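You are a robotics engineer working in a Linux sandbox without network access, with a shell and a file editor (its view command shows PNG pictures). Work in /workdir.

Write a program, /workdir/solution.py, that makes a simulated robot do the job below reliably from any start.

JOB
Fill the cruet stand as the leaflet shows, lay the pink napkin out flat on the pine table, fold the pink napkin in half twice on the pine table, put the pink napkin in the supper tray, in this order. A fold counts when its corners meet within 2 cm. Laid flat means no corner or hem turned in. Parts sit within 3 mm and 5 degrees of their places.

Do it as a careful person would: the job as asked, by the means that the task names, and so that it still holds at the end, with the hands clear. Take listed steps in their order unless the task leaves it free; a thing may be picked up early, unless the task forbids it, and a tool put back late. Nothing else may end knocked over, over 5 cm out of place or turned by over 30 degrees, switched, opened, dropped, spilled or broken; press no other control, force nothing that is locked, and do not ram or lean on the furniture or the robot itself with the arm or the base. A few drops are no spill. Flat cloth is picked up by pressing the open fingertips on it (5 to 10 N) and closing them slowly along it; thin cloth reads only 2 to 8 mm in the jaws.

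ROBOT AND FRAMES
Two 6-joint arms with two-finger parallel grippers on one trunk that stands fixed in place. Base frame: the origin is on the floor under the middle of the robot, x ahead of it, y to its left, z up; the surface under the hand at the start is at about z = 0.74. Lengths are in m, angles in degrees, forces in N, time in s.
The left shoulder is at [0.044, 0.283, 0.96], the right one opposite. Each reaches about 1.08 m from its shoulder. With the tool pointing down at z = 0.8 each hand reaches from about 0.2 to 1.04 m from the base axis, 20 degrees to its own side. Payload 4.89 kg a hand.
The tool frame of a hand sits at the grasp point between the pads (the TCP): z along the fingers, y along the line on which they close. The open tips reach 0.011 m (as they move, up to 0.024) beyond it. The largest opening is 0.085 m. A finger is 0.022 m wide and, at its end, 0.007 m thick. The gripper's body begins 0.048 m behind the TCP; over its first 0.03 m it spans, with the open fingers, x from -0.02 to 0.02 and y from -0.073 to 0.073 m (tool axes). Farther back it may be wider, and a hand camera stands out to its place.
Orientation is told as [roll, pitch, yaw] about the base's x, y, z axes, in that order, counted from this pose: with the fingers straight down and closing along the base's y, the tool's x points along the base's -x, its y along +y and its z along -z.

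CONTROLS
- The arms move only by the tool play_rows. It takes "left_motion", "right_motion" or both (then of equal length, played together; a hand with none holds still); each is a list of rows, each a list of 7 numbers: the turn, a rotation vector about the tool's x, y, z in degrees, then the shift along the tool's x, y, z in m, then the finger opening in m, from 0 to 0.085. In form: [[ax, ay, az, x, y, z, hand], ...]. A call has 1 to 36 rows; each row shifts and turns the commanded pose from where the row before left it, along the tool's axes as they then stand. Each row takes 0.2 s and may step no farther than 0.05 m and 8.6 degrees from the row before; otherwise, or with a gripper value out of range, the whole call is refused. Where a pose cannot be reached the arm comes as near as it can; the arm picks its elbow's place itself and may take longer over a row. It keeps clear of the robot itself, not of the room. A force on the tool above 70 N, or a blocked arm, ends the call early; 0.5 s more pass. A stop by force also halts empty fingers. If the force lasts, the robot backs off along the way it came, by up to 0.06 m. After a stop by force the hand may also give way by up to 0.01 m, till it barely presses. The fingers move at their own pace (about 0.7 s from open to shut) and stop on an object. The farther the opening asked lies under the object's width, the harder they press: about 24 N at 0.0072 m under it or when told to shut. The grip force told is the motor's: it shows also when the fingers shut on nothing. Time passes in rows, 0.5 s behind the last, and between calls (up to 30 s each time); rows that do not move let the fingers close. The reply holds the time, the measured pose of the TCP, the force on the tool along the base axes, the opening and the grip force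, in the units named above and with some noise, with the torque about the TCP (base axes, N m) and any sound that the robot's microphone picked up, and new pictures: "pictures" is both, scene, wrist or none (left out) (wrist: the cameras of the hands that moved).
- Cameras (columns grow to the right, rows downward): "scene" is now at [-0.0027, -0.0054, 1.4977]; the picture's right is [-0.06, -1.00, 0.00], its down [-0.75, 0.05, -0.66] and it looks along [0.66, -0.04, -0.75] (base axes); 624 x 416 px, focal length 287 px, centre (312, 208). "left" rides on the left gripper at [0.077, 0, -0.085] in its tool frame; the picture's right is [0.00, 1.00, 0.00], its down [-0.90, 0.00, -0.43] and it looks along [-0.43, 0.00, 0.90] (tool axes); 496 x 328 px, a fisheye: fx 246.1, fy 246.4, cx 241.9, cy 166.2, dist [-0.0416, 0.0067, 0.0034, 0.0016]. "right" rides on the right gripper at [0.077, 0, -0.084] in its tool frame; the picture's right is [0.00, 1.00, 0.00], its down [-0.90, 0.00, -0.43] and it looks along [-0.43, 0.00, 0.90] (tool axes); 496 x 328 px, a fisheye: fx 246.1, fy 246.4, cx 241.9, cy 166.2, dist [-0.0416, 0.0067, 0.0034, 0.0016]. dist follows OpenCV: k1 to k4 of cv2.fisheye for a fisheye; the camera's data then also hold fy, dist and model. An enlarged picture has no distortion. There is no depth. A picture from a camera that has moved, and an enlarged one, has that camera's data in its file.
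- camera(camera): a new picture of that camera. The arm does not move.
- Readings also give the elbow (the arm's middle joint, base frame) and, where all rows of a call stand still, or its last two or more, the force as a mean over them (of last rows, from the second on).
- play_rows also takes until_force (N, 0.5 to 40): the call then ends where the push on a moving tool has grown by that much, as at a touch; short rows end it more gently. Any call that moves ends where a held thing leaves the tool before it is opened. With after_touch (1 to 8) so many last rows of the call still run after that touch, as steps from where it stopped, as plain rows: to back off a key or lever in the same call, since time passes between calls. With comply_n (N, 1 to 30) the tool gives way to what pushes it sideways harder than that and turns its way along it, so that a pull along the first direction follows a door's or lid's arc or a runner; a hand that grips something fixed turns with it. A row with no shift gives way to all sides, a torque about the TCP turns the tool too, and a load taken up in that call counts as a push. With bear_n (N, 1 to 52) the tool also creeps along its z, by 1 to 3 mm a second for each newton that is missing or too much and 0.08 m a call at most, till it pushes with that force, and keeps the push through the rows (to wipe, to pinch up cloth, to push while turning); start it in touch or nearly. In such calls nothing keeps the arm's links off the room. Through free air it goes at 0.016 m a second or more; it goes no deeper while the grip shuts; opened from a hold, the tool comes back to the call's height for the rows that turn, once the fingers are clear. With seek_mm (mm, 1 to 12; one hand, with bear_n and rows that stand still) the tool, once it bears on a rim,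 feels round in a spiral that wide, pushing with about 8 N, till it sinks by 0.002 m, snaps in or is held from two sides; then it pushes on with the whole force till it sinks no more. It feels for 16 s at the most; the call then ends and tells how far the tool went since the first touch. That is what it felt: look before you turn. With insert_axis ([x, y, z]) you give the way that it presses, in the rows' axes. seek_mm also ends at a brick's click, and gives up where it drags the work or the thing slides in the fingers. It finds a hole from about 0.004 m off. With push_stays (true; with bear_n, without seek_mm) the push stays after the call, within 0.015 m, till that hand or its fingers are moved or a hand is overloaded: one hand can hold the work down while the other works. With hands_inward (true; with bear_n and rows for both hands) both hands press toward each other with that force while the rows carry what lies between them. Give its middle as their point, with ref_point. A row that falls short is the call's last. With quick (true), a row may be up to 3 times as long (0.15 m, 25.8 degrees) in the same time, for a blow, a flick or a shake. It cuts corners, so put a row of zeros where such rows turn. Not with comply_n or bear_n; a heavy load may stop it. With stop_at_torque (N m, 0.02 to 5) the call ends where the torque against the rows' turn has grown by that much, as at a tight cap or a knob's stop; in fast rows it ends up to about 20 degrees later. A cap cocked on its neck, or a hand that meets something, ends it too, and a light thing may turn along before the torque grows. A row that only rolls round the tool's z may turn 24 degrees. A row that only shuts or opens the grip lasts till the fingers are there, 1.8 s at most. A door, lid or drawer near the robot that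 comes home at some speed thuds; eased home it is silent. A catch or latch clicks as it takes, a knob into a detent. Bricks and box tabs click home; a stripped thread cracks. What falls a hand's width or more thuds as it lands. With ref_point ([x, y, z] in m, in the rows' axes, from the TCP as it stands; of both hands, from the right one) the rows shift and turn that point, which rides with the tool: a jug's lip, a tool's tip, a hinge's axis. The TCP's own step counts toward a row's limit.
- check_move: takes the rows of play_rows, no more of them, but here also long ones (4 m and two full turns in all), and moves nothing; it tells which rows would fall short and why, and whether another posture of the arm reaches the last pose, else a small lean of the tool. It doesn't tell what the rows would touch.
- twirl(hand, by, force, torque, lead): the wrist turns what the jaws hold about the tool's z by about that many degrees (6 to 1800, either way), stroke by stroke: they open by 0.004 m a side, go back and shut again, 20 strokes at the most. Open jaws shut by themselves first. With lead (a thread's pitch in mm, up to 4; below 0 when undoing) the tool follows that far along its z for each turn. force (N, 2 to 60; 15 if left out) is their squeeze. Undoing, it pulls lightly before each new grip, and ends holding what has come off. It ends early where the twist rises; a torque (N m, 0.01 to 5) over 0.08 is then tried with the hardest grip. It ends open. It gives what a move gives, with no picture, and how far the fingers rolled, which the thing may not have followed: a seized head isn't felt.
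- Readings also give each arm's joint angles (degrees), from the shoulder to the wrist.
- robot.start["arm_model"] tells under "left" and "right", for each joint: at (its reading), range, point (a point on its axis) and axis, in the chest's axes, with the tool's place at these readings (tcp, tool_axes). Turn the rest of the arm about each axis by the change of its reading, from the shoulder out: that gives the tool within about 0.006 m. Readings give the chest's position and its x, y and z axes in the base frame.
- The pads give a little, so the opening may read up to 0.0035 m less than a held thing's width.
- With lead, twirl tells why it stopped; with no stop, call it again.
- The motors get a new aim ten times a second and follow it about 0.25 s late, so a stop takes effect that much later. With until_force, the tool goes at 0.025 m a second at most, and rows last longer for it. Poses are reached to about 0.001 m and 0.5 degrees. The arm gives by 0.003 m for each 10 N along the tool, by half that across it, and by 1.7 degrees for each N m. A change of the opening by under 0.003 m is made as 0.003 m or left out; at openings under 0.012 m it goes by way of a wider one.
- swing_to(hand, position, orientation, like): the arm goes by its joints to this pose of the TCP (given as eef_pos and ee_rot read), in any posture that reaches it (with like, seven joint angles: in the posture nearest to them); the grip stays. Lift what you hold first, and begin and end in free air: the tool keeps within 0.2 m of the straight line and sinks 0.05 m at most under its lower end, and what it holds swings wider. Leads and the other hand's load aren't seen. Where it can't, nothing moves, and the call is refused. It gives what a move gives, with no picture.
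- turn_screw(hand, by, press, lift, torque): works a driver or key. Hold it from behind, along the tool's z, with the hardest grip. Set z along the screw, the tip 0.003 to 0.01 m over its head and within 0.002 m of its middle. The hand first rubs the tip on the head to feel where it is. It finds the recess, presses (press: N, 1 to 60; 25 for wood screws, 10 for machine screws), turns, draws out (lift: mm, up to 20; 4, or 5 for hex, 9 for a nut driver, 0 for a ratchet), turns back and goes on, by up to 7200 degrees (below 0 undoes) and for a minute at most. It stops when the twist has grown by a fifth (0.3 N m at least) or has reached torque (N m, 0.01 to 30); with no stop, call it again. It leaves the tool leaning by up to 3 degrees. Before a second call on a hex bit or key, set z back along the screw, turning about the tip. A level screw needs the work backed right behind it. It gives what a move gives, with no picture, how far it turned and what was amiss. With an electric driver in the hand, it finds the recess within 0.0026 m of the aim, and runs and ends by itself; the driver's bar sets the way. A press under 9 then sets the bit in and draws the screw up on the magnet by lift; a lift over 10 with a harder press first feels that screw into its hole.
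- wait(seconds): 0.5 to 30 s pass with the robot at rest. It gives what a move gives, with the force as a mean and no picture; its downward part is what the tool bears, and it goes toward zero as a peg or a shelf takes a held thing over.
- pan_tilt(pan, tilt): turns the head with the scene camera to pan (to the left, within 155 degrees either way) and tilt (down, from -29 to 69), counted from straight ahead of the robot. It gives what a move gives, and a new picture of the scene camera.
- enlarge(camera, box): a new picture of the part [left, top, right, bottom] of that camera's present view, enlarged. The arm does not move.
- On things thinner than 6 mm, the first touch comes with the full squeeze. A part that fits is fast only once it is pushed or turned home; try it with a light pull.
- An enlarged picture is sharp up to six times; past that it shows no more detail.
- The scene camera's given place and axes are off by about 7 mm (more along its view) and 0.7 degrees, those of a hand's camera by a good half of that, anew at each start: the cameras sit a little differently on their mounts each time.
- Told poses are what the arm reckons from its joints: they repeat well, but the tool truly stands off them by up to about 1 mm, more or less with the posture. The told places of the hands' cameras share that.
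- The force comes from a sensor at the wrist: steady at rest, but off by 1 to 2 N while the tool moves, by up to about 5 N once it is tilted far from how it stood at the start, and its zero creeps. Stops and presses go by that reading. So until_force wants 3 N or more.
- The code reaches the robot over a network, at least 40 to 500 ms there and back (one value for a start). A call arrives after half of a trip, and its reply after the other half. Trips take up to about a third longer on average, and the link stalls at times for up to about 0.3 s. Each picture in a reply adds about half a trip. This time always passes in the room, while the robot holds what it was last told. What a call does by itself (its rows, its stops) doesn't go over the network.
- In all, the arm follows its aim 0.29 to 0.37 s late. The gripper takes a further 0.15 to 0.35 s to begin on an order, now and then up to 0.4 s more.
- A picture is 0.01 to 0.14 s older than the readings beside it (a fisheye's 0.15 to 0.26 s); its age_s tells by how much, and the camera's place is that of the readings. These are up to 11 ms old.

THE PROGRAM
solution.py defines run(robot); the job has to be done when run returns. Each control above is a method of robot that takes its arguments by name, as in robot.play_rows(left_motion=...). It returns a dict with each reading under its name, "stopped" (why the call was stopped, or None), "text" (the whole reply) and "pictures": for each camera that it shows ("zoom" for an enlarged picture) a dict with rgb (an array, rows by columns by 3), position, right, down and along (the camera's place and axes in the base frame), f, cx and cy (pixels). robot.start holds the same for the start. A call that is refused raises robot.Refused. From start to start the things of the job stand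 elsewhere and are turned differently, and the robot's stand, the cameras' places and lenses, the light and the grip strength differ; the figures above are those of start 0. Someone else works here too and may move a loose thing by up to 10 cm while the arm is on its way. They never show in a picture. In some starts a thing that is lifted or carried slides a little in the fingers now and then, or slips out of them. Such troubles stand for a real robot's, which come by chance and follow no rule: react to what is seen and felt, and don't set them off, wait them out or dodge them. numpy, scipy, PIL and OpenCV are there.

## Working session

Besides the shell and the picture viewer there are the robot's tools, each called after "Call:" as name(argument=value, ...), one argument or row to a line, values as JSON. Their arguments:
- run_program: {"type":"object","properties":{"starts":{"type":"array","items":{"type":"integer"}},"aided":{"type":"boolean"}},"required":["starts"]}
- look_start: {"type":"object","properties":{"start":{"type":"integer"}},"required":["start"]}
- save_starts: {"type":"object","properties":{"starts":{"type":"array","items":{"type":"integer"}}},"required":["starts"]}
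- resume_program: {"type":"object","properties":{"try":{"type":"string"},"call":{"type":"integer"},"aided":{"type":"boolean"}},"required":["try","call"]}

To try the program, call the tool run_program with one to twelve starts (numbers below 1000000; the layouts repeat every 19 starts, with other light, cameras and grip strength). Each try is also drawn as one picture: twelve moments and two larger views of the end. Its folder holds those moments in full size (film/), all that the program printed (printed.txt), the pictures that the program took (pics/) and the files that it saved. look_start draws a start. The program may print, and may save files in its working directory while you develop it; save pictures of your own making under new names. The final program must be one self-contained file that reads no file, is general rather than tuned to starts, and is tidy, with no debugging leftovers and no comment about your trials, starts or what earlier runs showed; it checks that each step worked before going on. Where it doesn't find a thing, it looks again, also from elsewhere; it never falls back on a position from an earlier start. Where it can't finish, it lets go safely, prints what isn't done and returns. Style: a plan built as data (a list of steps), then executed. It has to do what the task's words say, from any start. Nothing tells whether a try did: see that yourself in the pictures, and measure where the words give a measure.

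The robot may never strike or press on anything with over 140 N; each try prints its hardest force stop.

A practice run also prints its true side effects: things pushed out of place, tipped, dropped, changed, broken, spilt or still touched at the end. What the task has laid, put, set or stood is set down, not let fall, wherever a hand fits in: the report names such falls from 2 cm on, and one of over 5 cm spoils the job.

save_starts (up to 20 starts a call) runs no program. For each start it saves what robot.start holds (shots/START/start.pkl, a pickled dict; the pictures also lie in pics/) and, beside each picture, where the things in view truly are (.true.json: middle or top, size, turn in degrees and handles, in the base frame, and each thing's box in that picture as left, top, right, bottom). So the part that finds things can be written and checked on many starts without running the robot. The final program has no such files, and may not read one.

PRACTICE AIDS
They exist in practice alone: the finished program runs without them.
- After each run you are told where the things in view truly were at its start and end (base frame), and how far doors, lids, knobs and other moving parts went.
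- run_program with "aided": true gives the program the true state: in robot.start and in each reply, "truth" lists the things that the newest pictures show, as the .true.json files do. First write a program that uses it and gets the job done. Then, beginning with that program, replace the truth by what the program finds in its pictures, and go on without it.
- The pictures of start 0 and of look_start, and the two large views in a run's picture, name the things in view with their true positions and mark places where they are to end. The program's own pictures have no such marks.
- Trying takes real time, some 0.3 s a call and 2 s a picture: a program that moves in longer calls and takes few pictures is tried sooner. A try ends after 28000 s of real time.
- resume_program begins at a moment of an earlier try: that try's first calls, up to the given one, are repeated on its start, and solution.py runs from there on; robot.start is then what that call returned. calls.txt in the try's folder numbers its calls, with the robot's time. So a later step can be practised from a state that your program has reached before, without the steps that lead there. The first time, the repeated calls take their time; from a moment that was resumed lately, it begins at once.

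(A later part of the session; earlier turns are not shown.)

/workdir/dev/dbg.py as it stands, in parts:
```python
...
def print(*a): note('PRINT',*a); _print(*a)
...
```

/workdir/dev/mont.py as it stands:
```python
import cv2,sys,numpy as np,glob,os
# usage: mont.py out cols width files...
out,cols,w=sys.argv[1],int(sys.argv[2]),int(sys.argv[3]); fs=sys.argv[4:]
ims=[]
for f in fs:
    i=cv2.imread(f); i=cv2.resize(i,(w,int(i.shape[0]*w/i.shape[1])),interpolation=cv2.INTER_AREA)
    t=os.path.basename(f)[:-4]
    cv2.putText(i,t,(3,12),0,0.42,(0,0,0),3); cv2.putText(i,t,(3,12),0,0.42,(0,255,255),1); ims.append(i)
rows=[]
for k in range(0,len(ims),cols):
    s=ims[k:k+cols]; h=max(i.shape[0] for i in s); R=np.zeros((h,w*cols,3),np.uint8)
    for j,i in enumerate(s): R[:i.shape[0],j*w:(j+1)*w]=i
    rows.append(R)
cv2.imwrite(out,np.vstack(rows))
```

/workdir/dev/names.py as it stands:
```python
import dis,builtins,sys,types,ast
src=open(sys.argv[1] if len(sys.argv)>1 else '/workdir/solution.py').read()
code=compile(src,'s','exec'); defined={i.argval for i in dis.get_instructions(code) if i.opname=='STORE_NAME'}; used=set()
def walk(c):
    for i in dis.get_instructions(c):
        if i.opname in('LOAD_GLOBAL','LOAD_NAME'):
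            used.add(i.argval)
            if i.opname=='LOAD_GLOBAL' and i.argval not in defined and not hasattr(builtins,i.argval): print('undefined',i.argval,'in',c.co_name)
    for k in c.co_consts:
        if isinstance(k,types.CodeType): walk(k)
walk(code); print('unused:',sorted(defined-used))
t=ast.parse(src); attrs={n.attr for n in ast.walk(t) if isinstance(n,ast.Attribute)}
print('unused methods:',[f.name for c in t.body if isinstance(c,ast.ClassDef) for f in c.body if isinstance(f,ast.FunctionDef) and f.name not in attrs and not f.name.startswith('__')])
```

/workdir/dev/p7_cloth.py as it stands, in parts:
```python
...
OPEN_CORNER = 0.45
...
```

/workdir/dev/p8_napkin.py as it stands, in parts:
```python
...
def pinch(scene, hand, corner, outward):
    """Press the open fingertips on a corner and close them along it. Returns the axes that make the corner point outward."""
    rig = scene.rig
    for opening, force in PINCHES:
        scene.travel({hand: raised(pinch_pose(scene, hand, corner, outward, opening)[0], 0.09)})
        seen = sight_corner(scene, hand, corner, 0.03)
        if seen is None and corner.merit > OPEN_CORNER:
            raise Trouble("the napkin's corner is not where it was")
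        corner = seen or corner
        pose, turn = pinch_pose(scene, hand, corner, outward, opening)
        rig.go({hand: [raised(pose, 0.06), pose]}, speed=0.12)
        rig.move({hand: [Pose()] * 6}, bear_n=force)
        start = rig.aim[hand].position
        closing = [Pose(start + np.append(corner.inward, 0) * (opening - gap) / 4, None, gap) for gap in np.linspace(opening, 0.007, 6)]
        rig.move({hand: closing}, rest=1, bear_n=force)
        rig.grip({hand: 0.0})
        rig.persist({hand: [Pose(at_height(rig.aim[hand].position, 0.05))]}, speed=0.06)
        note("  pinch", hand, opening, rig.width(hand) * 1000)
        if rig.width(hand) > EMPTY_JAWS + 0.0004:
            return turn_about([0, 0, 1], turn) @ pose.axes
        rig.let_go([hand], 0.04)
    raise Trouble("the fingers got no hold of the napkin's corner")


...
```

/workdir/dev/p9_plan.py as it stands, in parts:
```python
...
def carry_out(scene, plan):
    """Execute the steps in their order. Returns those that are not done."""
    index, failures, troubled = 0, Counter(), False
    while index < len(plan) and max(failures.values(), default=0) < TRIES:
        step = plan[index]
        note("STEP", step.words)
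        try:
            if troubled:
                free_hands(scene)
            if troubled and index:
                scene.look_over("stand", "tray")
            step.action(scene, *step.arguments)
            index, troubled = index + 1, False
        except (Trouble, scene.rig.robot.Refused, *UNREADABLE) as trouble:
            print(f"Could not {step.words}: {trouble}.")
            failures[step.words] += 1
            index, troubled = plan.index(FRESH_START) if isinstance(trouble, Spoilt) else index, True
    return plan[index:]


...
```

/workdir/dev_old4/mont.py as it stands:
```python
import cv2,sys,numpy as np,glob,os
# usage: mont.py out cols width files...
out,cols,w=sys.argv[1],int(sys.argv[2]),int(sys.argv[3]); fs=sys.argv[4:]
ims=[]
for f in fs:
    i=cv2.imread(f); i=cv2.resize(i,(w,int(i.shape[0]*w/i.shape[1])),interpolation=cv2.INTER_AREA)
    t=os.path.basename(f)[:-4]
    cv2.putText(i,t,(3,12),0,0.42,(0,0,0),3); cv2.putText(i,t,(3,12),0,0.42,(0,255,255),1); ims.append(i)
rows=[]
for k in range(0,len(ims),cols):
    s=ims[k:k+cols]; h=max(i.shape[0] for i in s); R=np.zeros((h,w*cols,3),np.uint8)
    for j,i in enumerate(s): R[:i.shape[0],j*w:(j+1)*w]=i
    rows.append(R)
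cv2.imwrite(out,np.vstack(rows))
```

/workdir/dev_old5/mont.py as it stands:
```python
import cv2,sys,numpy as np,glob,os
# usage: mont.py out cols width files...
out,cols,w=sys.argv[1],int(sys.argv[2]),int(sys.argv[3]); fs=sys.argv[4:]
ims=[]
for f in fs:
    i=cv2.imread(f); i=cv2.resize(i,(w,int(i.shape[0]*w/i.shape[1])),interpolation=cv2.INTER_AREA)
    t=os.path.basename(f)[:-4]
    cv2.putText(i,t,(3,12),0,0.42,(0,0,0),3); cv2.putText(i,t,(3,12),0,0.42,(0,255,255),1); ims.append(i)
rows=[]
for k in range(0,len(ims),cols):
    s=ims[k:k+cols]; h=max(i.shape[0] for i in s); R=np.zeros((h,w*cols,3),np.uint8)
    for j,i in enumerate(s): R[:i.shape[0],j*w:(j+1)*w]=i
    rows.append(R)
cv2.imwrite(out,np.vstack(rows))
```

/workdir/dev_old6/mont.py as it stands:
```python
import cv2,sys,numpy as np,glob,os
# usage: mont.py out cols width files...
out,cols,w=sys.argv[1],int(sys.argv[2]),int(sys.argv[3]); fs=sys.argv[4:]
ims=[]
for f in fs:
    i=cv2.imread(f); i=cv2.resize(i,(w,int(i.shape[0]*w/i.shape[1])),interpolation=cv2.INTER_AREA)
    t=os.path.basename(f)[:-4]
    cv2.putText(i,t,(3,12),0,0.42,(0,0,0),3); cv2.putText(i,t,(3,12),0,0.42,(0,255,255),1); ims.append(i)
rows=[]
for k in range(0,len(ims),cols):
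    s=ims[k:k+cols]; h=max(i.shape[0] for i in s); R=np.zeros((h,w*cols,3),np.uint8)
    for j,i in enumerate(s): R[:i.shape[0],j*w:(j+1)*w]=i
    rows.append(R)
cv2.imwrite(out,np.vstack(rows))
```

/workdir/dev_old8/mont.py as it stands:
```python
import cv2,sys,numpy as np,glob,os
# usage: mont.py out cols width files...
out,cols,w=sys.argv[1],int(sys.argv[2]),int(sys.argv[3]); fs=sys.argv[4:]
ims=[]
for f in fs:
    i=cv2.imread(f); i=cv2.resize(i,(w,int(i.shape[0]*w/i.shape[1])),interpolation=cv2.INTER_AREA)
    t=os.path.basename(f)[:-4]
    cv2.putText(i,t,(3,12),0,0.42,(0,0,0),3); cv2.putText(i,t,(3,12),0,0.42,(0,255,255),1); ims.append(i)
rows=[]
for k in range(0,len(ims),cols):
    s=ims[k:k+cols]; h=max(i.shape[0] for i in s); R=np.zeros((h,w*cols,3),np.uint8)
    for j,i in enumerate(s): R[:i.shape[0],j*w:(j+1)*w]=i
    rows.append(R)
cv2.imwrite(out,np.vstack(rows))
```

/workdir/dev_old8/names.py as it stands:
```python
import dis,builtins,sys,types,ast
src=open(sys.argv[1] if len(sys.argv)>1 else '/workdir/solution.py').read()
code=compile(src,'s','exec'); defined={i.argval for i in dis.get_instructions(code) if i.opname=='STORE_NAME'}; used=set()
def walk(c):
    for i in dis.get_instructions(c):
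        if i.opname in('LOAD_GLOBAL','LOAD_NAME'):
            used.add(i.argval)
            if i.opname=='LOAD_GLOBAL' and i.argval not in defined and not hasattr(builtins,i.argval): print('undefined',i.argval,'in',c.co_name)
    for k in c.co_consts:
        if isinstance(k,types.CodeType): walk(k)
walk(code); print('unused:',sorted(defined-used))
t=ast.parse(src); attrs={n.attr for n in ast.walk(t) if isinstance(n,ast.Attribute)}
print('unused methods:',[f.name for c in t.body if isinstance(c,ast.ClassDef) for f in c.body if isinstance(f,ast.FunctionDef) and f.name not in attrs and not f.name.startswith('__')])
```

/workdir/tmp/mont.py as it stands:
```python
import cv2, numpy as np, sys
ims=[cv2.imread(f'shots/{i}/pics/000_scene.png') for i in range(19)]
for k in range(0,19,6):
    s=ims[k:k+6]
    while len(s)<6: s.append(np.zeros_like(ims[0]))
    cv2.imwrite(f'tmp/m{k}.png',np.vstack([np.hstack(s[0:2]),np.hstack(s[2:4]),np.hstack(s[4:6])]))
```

View /workdir/runs/069_start217/film.png

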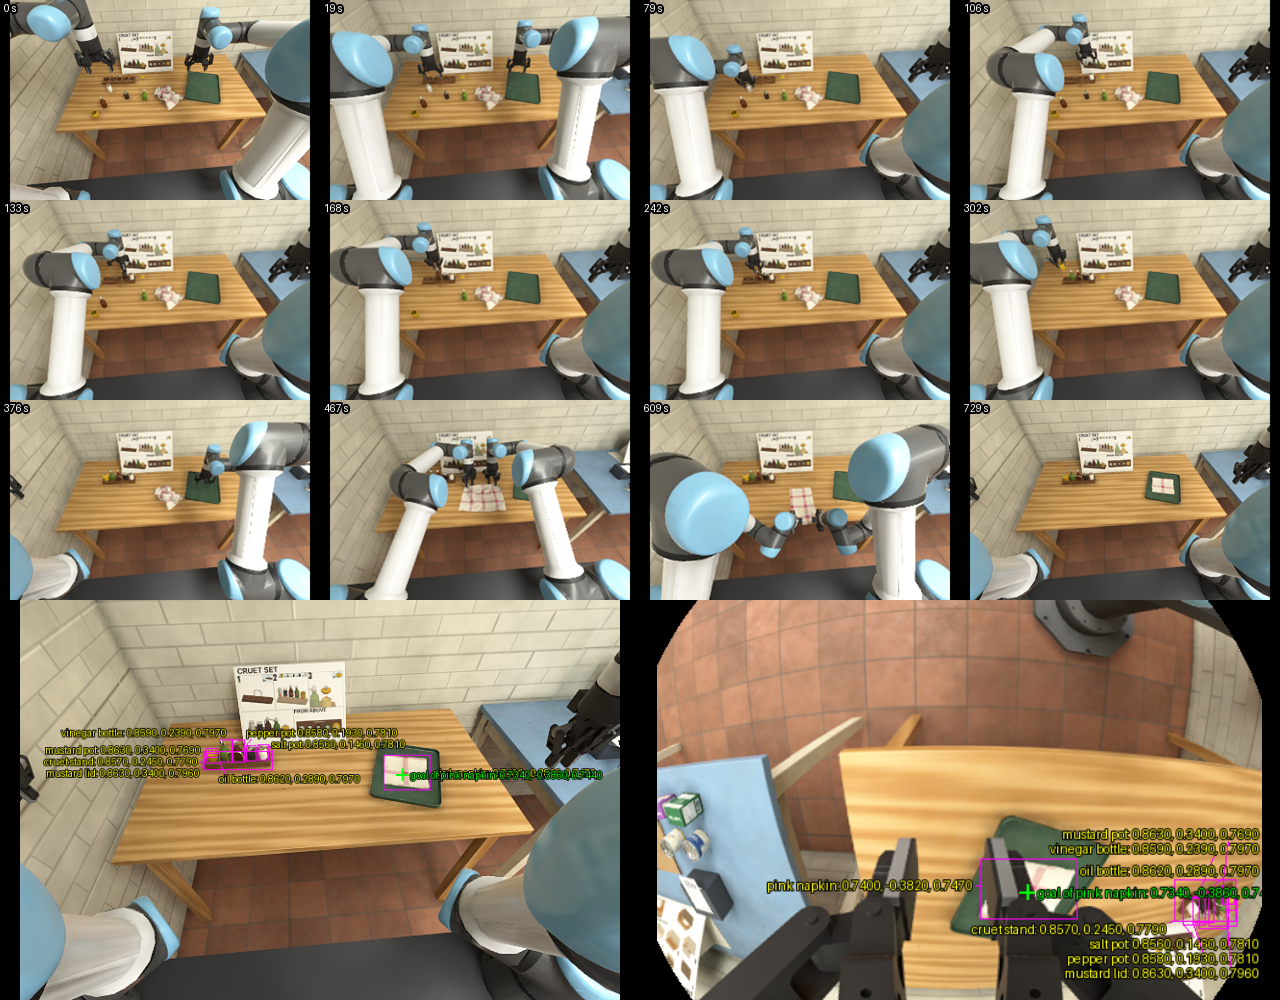

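```bash
cd /workdir && P=runs/069_start217/pics; python3 dev/mont.py tmp/m.png 4 420 $P/088_zoom.png $P/095_zoom.png $P/099_zoom.png $P/103_zoom.png $P/125_zoom.png $P/131_zoom.png $P/135_zoom.png $P/139_zoom.png
```

```text
(no output)
```

View /workdir/tmp/m.png

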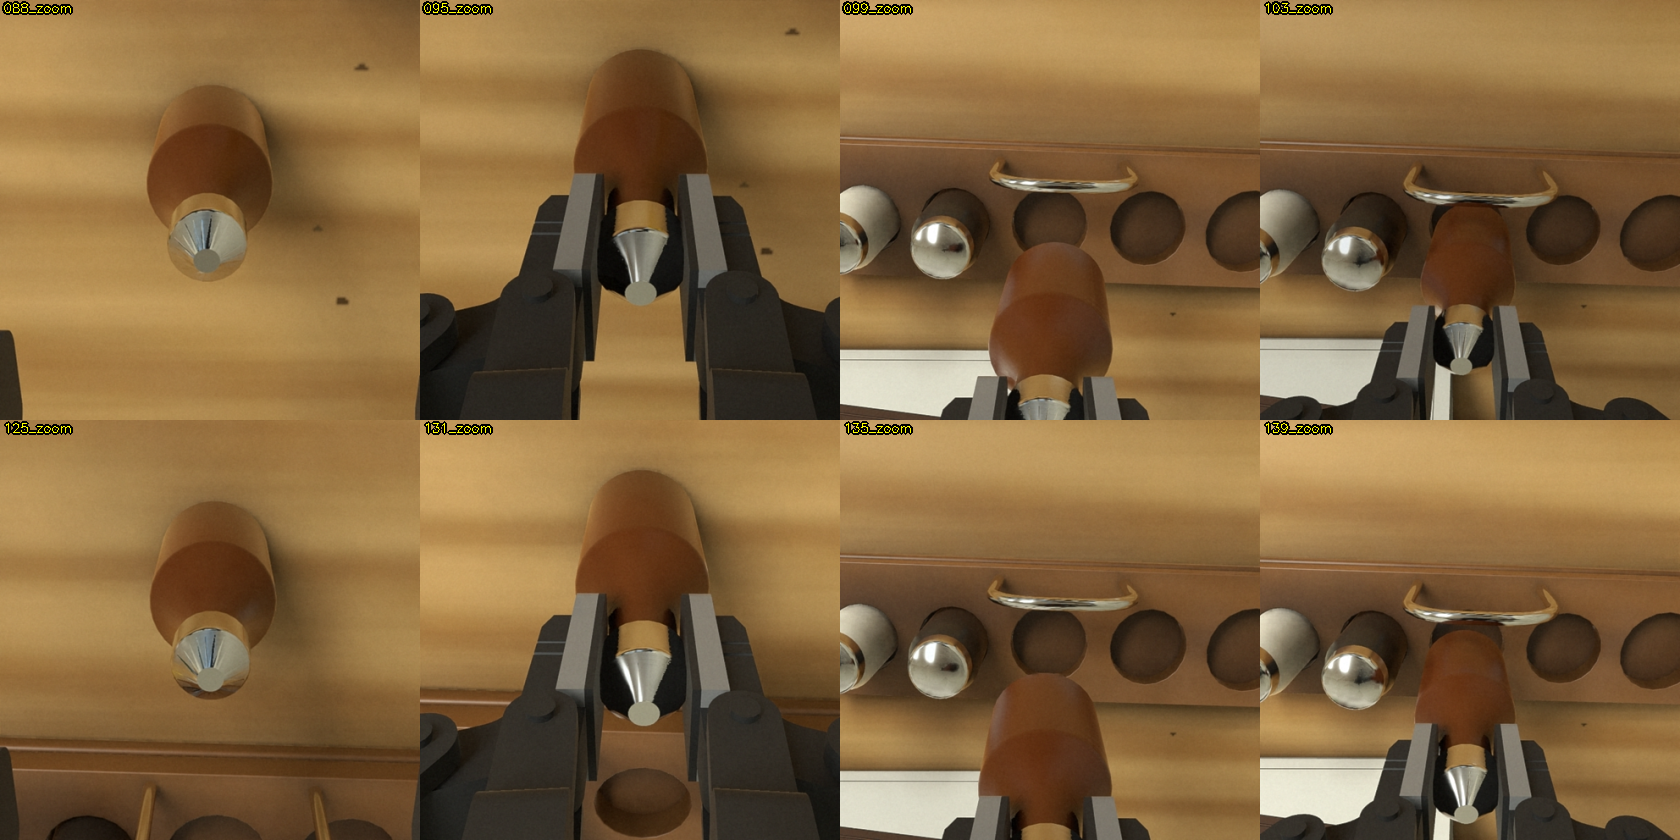

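```bash
cd /workdir && ls runs/069_start221/pics | grep png | tr '\n' ' ' | cut -c1-1000; echo; cut -c1-110 runs/069_start221/calls.txt | sed -n 115,160p | tr '\n' ';'
```

```text
000_left.png 000_right.png 000_scene.png 003_scene.png 005_left.png 006_right.png 009_left.png 010_right.png 012_left.png 013_right.png 016_left.png 017_right.png 021_zoom.png 022_zoom.png 023_zoom.png 024_scene.png 025_zoom.png 026_zoom.png 027_zoom.png 030_zoom.png 037_zoom.png 041_zoom.png 045_zoom.png 056_zoom.png 058_zoom.png 066_zoom.png 070_zoom.png 074_zoom.png 084_zoom.png 086_zoom.png 093_zoom.png 097_zoom.png 101_zoom.png 111_zoom.png 113_zoom.png 120_zoom.png 123_zoom.png 128_zoom.png 137_zoom.png 139_zoom.png 151_zoom.png 152_zoom.png 153_zoom.png 155_zoom.png 162_zoom.png 166_zoom.png 170_zoom.png 179_zoom.png 181_zoom.png 188_zoom.png 191_zoom.png 195_zoom.png 204_zoom.png 207_zoom.png 208_zoom.png 209_zoom.png 213_zoom.png 215_left.png 224_zoom.png 226_right.png 236_right.png 253_zoom.png 255_zoom.png 277_zoom.png 279_zoom.png 300_zoom.png 304_zoom.png 306_left.png 307_right.png 315_left.png 316_left.png 317_right.png 318_right.png 322_left.png 323_right.png 328_left.pn

115 194.8 s play_rows;116 194.9 s enlarge;117 198.3 s play_rows;118 198.4 s enlarge;119 200.1 s play_rows;120 201.0 s play_rows;121 205.3 s play_rows;122 207.2 s play_rows;123 208.1 s play_rows;124 209.6 s play_rows;125 210.9 s play_rows;126 212.0 s play_rows;127 215.9 s play_rows;128 216.0 s enlarge;129 216.2 s enlarge;130 216.4 s enlarge;131 222.7 s play_rows;132 222.8 s enlarge;133 224.4 s play_rows;134 225.3 s play_rows;135 229.6 s play_rows;136 231.2 s play_rows;137 232.1 s play_rows;138 232.2 s enlarge;139 234.1 s play_rows;140 237.2 s play_rows;141 237.3 s enlarge;142 238.5 s play_rows;143 239.8 s play_rows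;144 240.9 s play_rows;145 241.0 s enlarge;146 242.4 s play_rows;147 243.5 s play_rows;148 247.2 s play_rows;149 248.6 s play_rows;150 249.4 s play_rows;151 251.2 s play_rows;152 253.2 s play_rows;153 253.3 s enlarge;154 256.3 s play_rows;155 256.4 s enlarge;156 258.0 s play_rows;157 258.9 s play_rows;158 263.4 s play_rows;159 264.9 s play_rows;160 265.8 s play_rows;
```

```bash
cd /workdir && P=runs/069_start221/pics; python3 dev/mont.py tmp/m.png 4 420 $P/025_zoom.png $P/139_zoom.png $P/151_zoom.png $P/155_zoom.png $P/162_zoom.png; cat $P/139_zoom.json; echo; cat $P/155_zoom.json
```

```text
{"position": [0.6925, 0.5084, 0.9798], "right": [0.0043, 1.0, 0.0027], "down": [0.904, -0.0051, 0.4274], "along": [0.4274, 0.0006, -0.904], "f": 1111.1, "cx": 267.2, "cy": 377.3, "age_s": 0.203}
{"position": [0.7276, 0.58, 0.9803], "right": [0.0024, 1.0, 0.0065], "down": [0.9022, -0.005, 0.4312], "along": [0.4312, 0.0048, -0.9022], "f": 1109.7, "cx": 257.2, "cy": 381.7, "age_s": 0.194}
```

View /workdir/tmp/m.png

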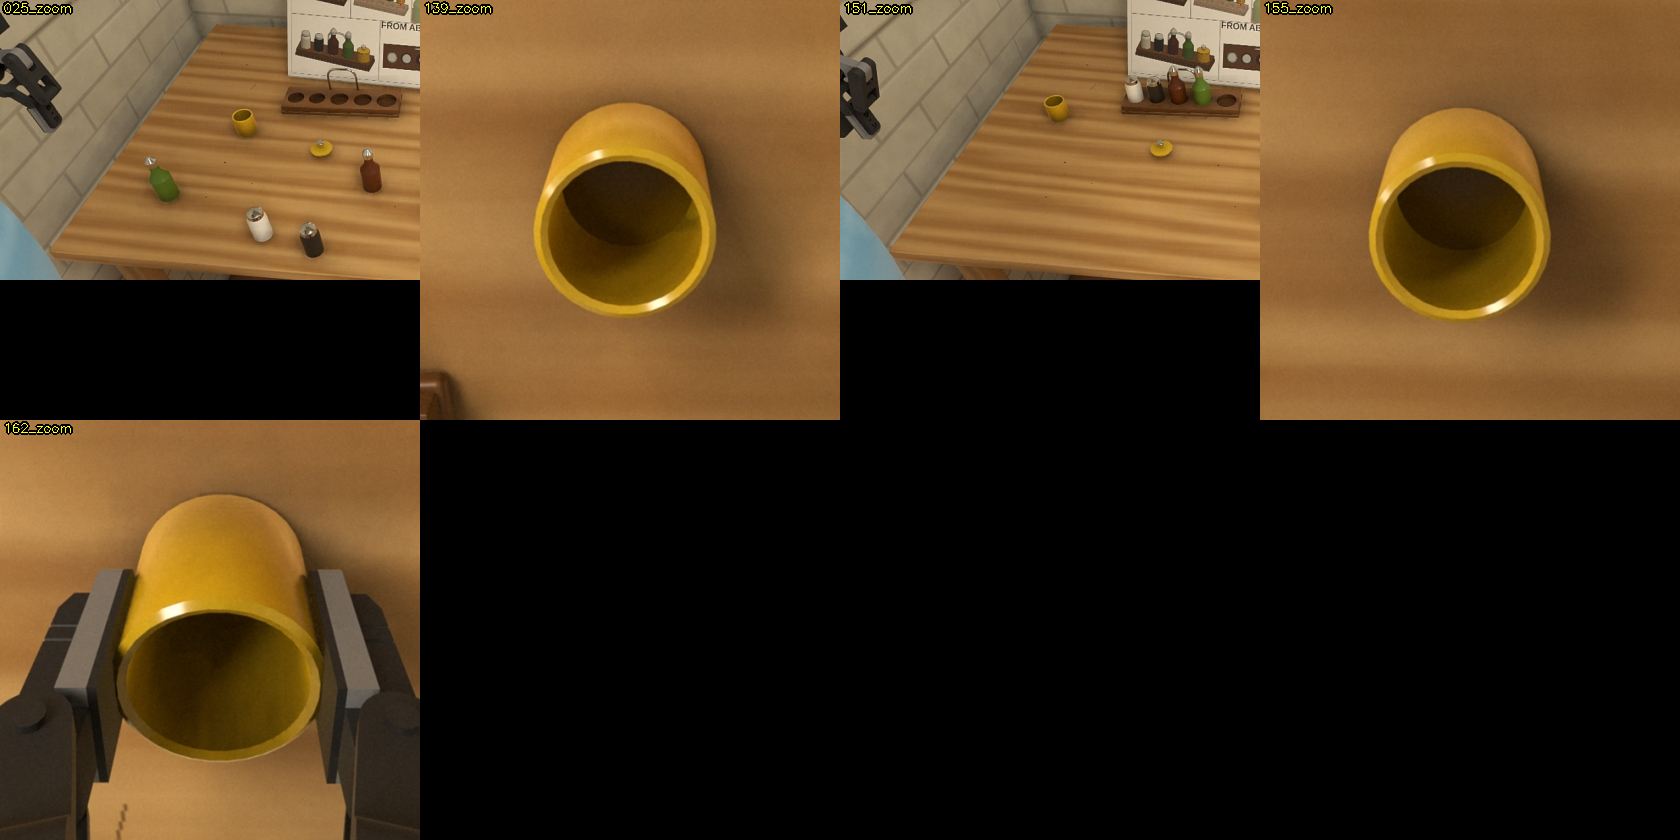

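```bash
cd /workdir && mkdir -p dev_old9 && cp dev/p*.py dev_old9/ && python3 - <<'E'
import re
p='dev/p8_napkin.py'; s=open(p).read()
old='''    """Press the open fingertips on a corner and close them along it. Returns the axes that make the corner point outward."""
    rig = scene.rig
'''
new='''    """Press the open fingertips on a corner and close them along it. Returns the axes that make the corner point outward.

    If the hand's camera misses an open corner, the round begins anew once; after that the scene camera's word is taken.
    """
    rig = scene.rig
'''
assert old in s; s=s.replace(old,new)
old="if seen is None and corner.merit > OPEN_CORNER:"
new="if seen is None and corner.merit > OPEN_CORNER and scene.misses < 2:"
assert old in s; s=s.replace(old,new)
open(p,'w').write(s)
p='dev/p9_plan.py'; s=open(p).read()
old='print(f"Could not {step.words}: {trouble}.")'
new='print(f"A try to {step.words} failed: {trouble}.")'
assert old in s; s=s.replace(old,new)
open(p,'w').write(s)
E
grep -n "misses" dev/p*.py; cat dev/x19.py; sed -n 1,30p dev/dbg.py | cut -c1-220; grep -n "^17[0-9] " runs/069_start219/calls.txt
```

```text
dev/p5_scene.py:72:        self.misses = 0                                 # how many rounds of spreading it have failed in a row
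dev/p8_napkin.py:72:    If the hand's camera misses an open corner, the round begins anew once; after that the scene camera's word is taken.
dev/p8_napkin.py:78:        if seen is None and corner.merit > OPEN_CORNER and scene.misses < 2:
dev/p8_napkin.py:443:    stuck, misses = share < scene.share_to_beat, scene.misses
dev/p8_napkin.py:444:    note("  front", hem, span, share, stuck, misses)
dev/p8_napkin.py:445:    scene.misses += 1
dev/p8_napkin.py:447:        shake_out(scene, cloth, misses // 2)
dev/p8_napkin.py:449:    elif not stuck and span > (0.15 if share > 0.55 else 0.235) and misses % 3 < 2:
dev/p8_napkin.py:453:        spread_by_corners(scene, cloth, misses // 3)
dev/p8_napkin.py:455:    scene.misses, scene.hem_tried = 0, False
def put_at(scene,name,xy,yaw):
    rig=scene.rig; hand,take,_=choose_grip(scene,name); take_part(scene,name,hand,take)
    hold=scene.hold; h=lambda z: hold.standing(at_height(xy,z),tool_axes(yaw))._replace(opening=0.0)
    rig.go({hand:[raised(rig.aim[hand],CARRY_HEIGHT)]},speed=0.15); scene.travel({hand:h(CARRY_HEIGHT)})
    rig.go({hand:[h(0.05)]},speed=0.12); rig.move({hand:[h(-0.005)]},until_force=4); scene.hold=None
    rig.let_go([hand],PARTS[name].shape.held+0.012); rig.move({hand:[raised(rig.aim[hand],CARRY_HEIGHT)]})
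def _run(robot):
    scene=resumed(robot,'065_start203'); rig=scene.rig
    scene.look_over('stand','tray')
    put_at(scene,'mustard pot',np.array([0.461+0.018+0.02+0.006,0.43]),0)
    rig.bound=Frame(rig.bound.centre-[0,0.05],rig.bound.yaw)
    scene.look_over('stand','tray'); note({k:(mm(v.foot),v.lies()) for k,v in scene.loose.items()})
    del PLAN[7:]; globals()['FRESH_START']=PLAN[-1]
    from_step(scene,'set the oil bottle in its place in the cruet stand')


# ======== dev only
import time as _t, json as _j, pickle as _p, traceback as _tb
_log=open('log.txt','w'); _t0=_t.time(); _S={'clock':0,'n':0,'truth':{}}
np.set_printoptions(precision=4,suppress=True,linewidth=200)
def _f(x): return f'{x:.4g}' if isinstance(x,float) else str(x)
def note(*a):
    _log.write(f"[{_S['n']} {_t.time()-_t0:.0f}s sim{_S['clock']:.0f}] "+' '.join(_f(x) for x in a)+'\n'); _log.flush()
_print=print
def print(*a): note('PRINT',*a); _print(*a)
def keep(name,rgb): cv2.imwrite(f"k{_S['n']:03d}_{name}.jpg",np.clip(rgb,0,255).astype(np.uint8)[...,::-1])
def truth(name): return _S['truth'].get(name)
def _take(r):
    t=r.get('truth')
    if t:
        for x in (t['things'] if isinstance(t,dict) else t): _S['truth'].setdefault(x['name'],{}).update(x)
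class _Spy:
    def __init__(s,r): s._r=r; s.start=r.start; s.Refused=r.Refused; s._c=open('moves.txt','w'); _take(r.start); _j.dump(r.start.get('truth'),open('truth.json','w'))
    def __getattr__(s,k):
        def call(**kw):
            r=getattr(s._r,k)(**kw); _S['n']+=1; _S['clock']=r.get('clock',_S['clock']); _take(r)
            hs=[h for h in HANDS if h+'_motion' in kw or k=='wait'] if k!='check_move' else []
            s._c.write(f"{_S['n']} t{_S['clock']} {k} "+' '.join(f'{a}={len(b) if a.endswith("motion") else b}' for a,b in kw.items())+' '+' '.join(f"{h[0].upper()} {r[h+'_eef_pos']} {r[h+'_ee_rot']} F{r[h+'_contact_forc
            if k=='play_rows' and 'last_text' not in _S: _S['last_text']=1; s._c.write(r['text']+'\n'+str(list(r))+'\n')
            if r.get('stopped') or 'sound' in r.get('text','').lower(): note('  stop',r.get('stopped'),[l for l in r['text'].split('\n') if 'sound' in l.lower()])
            return r
        return call
_run=run
_init=Scene.__init__
170:170 288.8 s play_rows
171:171 290.2 s play_rows
172:172 292.2 s play_rows
173:173 294.6 s play_rows
174:174 295.6 s play_rows
175:175 296.6 s play_rows
176:176 297.8 s play_rows
177:177 301.9 s play_rows
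178:178 302.0 s enlarge
179:179 302.2 s enlarge
```

```bash
cd /workdir && python3 dev/final.py && python3 dev/names.py && diff final_v3.py solution.py; cp solution.py final_v4.py; python3 -m pyflakes solution.py 2>&1 | head
```

```text
2488 lines; longest 140
unused: ['__doc__', 'run']
unused methods: []
1866c1866,1869
<     """Press the open fingertips on a corner and close them along it. Returns the axes that make the corner point outward."""
---
>     """Press the open fingertips on a corner and close them along it. Returns the axes that make the corner point outward.
> 
>     If the hand's camera misses an open corner, the round begins anew once; after that the scene camera's word is taken.
>     """
1871c1874
<         if seen is None and corner.merit > OPEN_CORNER:
---
>         if seen is None and corner.merit > OPEN_CORNER and scene.misses < 2:
2471c2474
<             print(f"Could not {step.words}: {trouble}.")
---
>             print(f"A try to {step.words} failed: {trouble}.")
python3.13: No module named pyflakes
```

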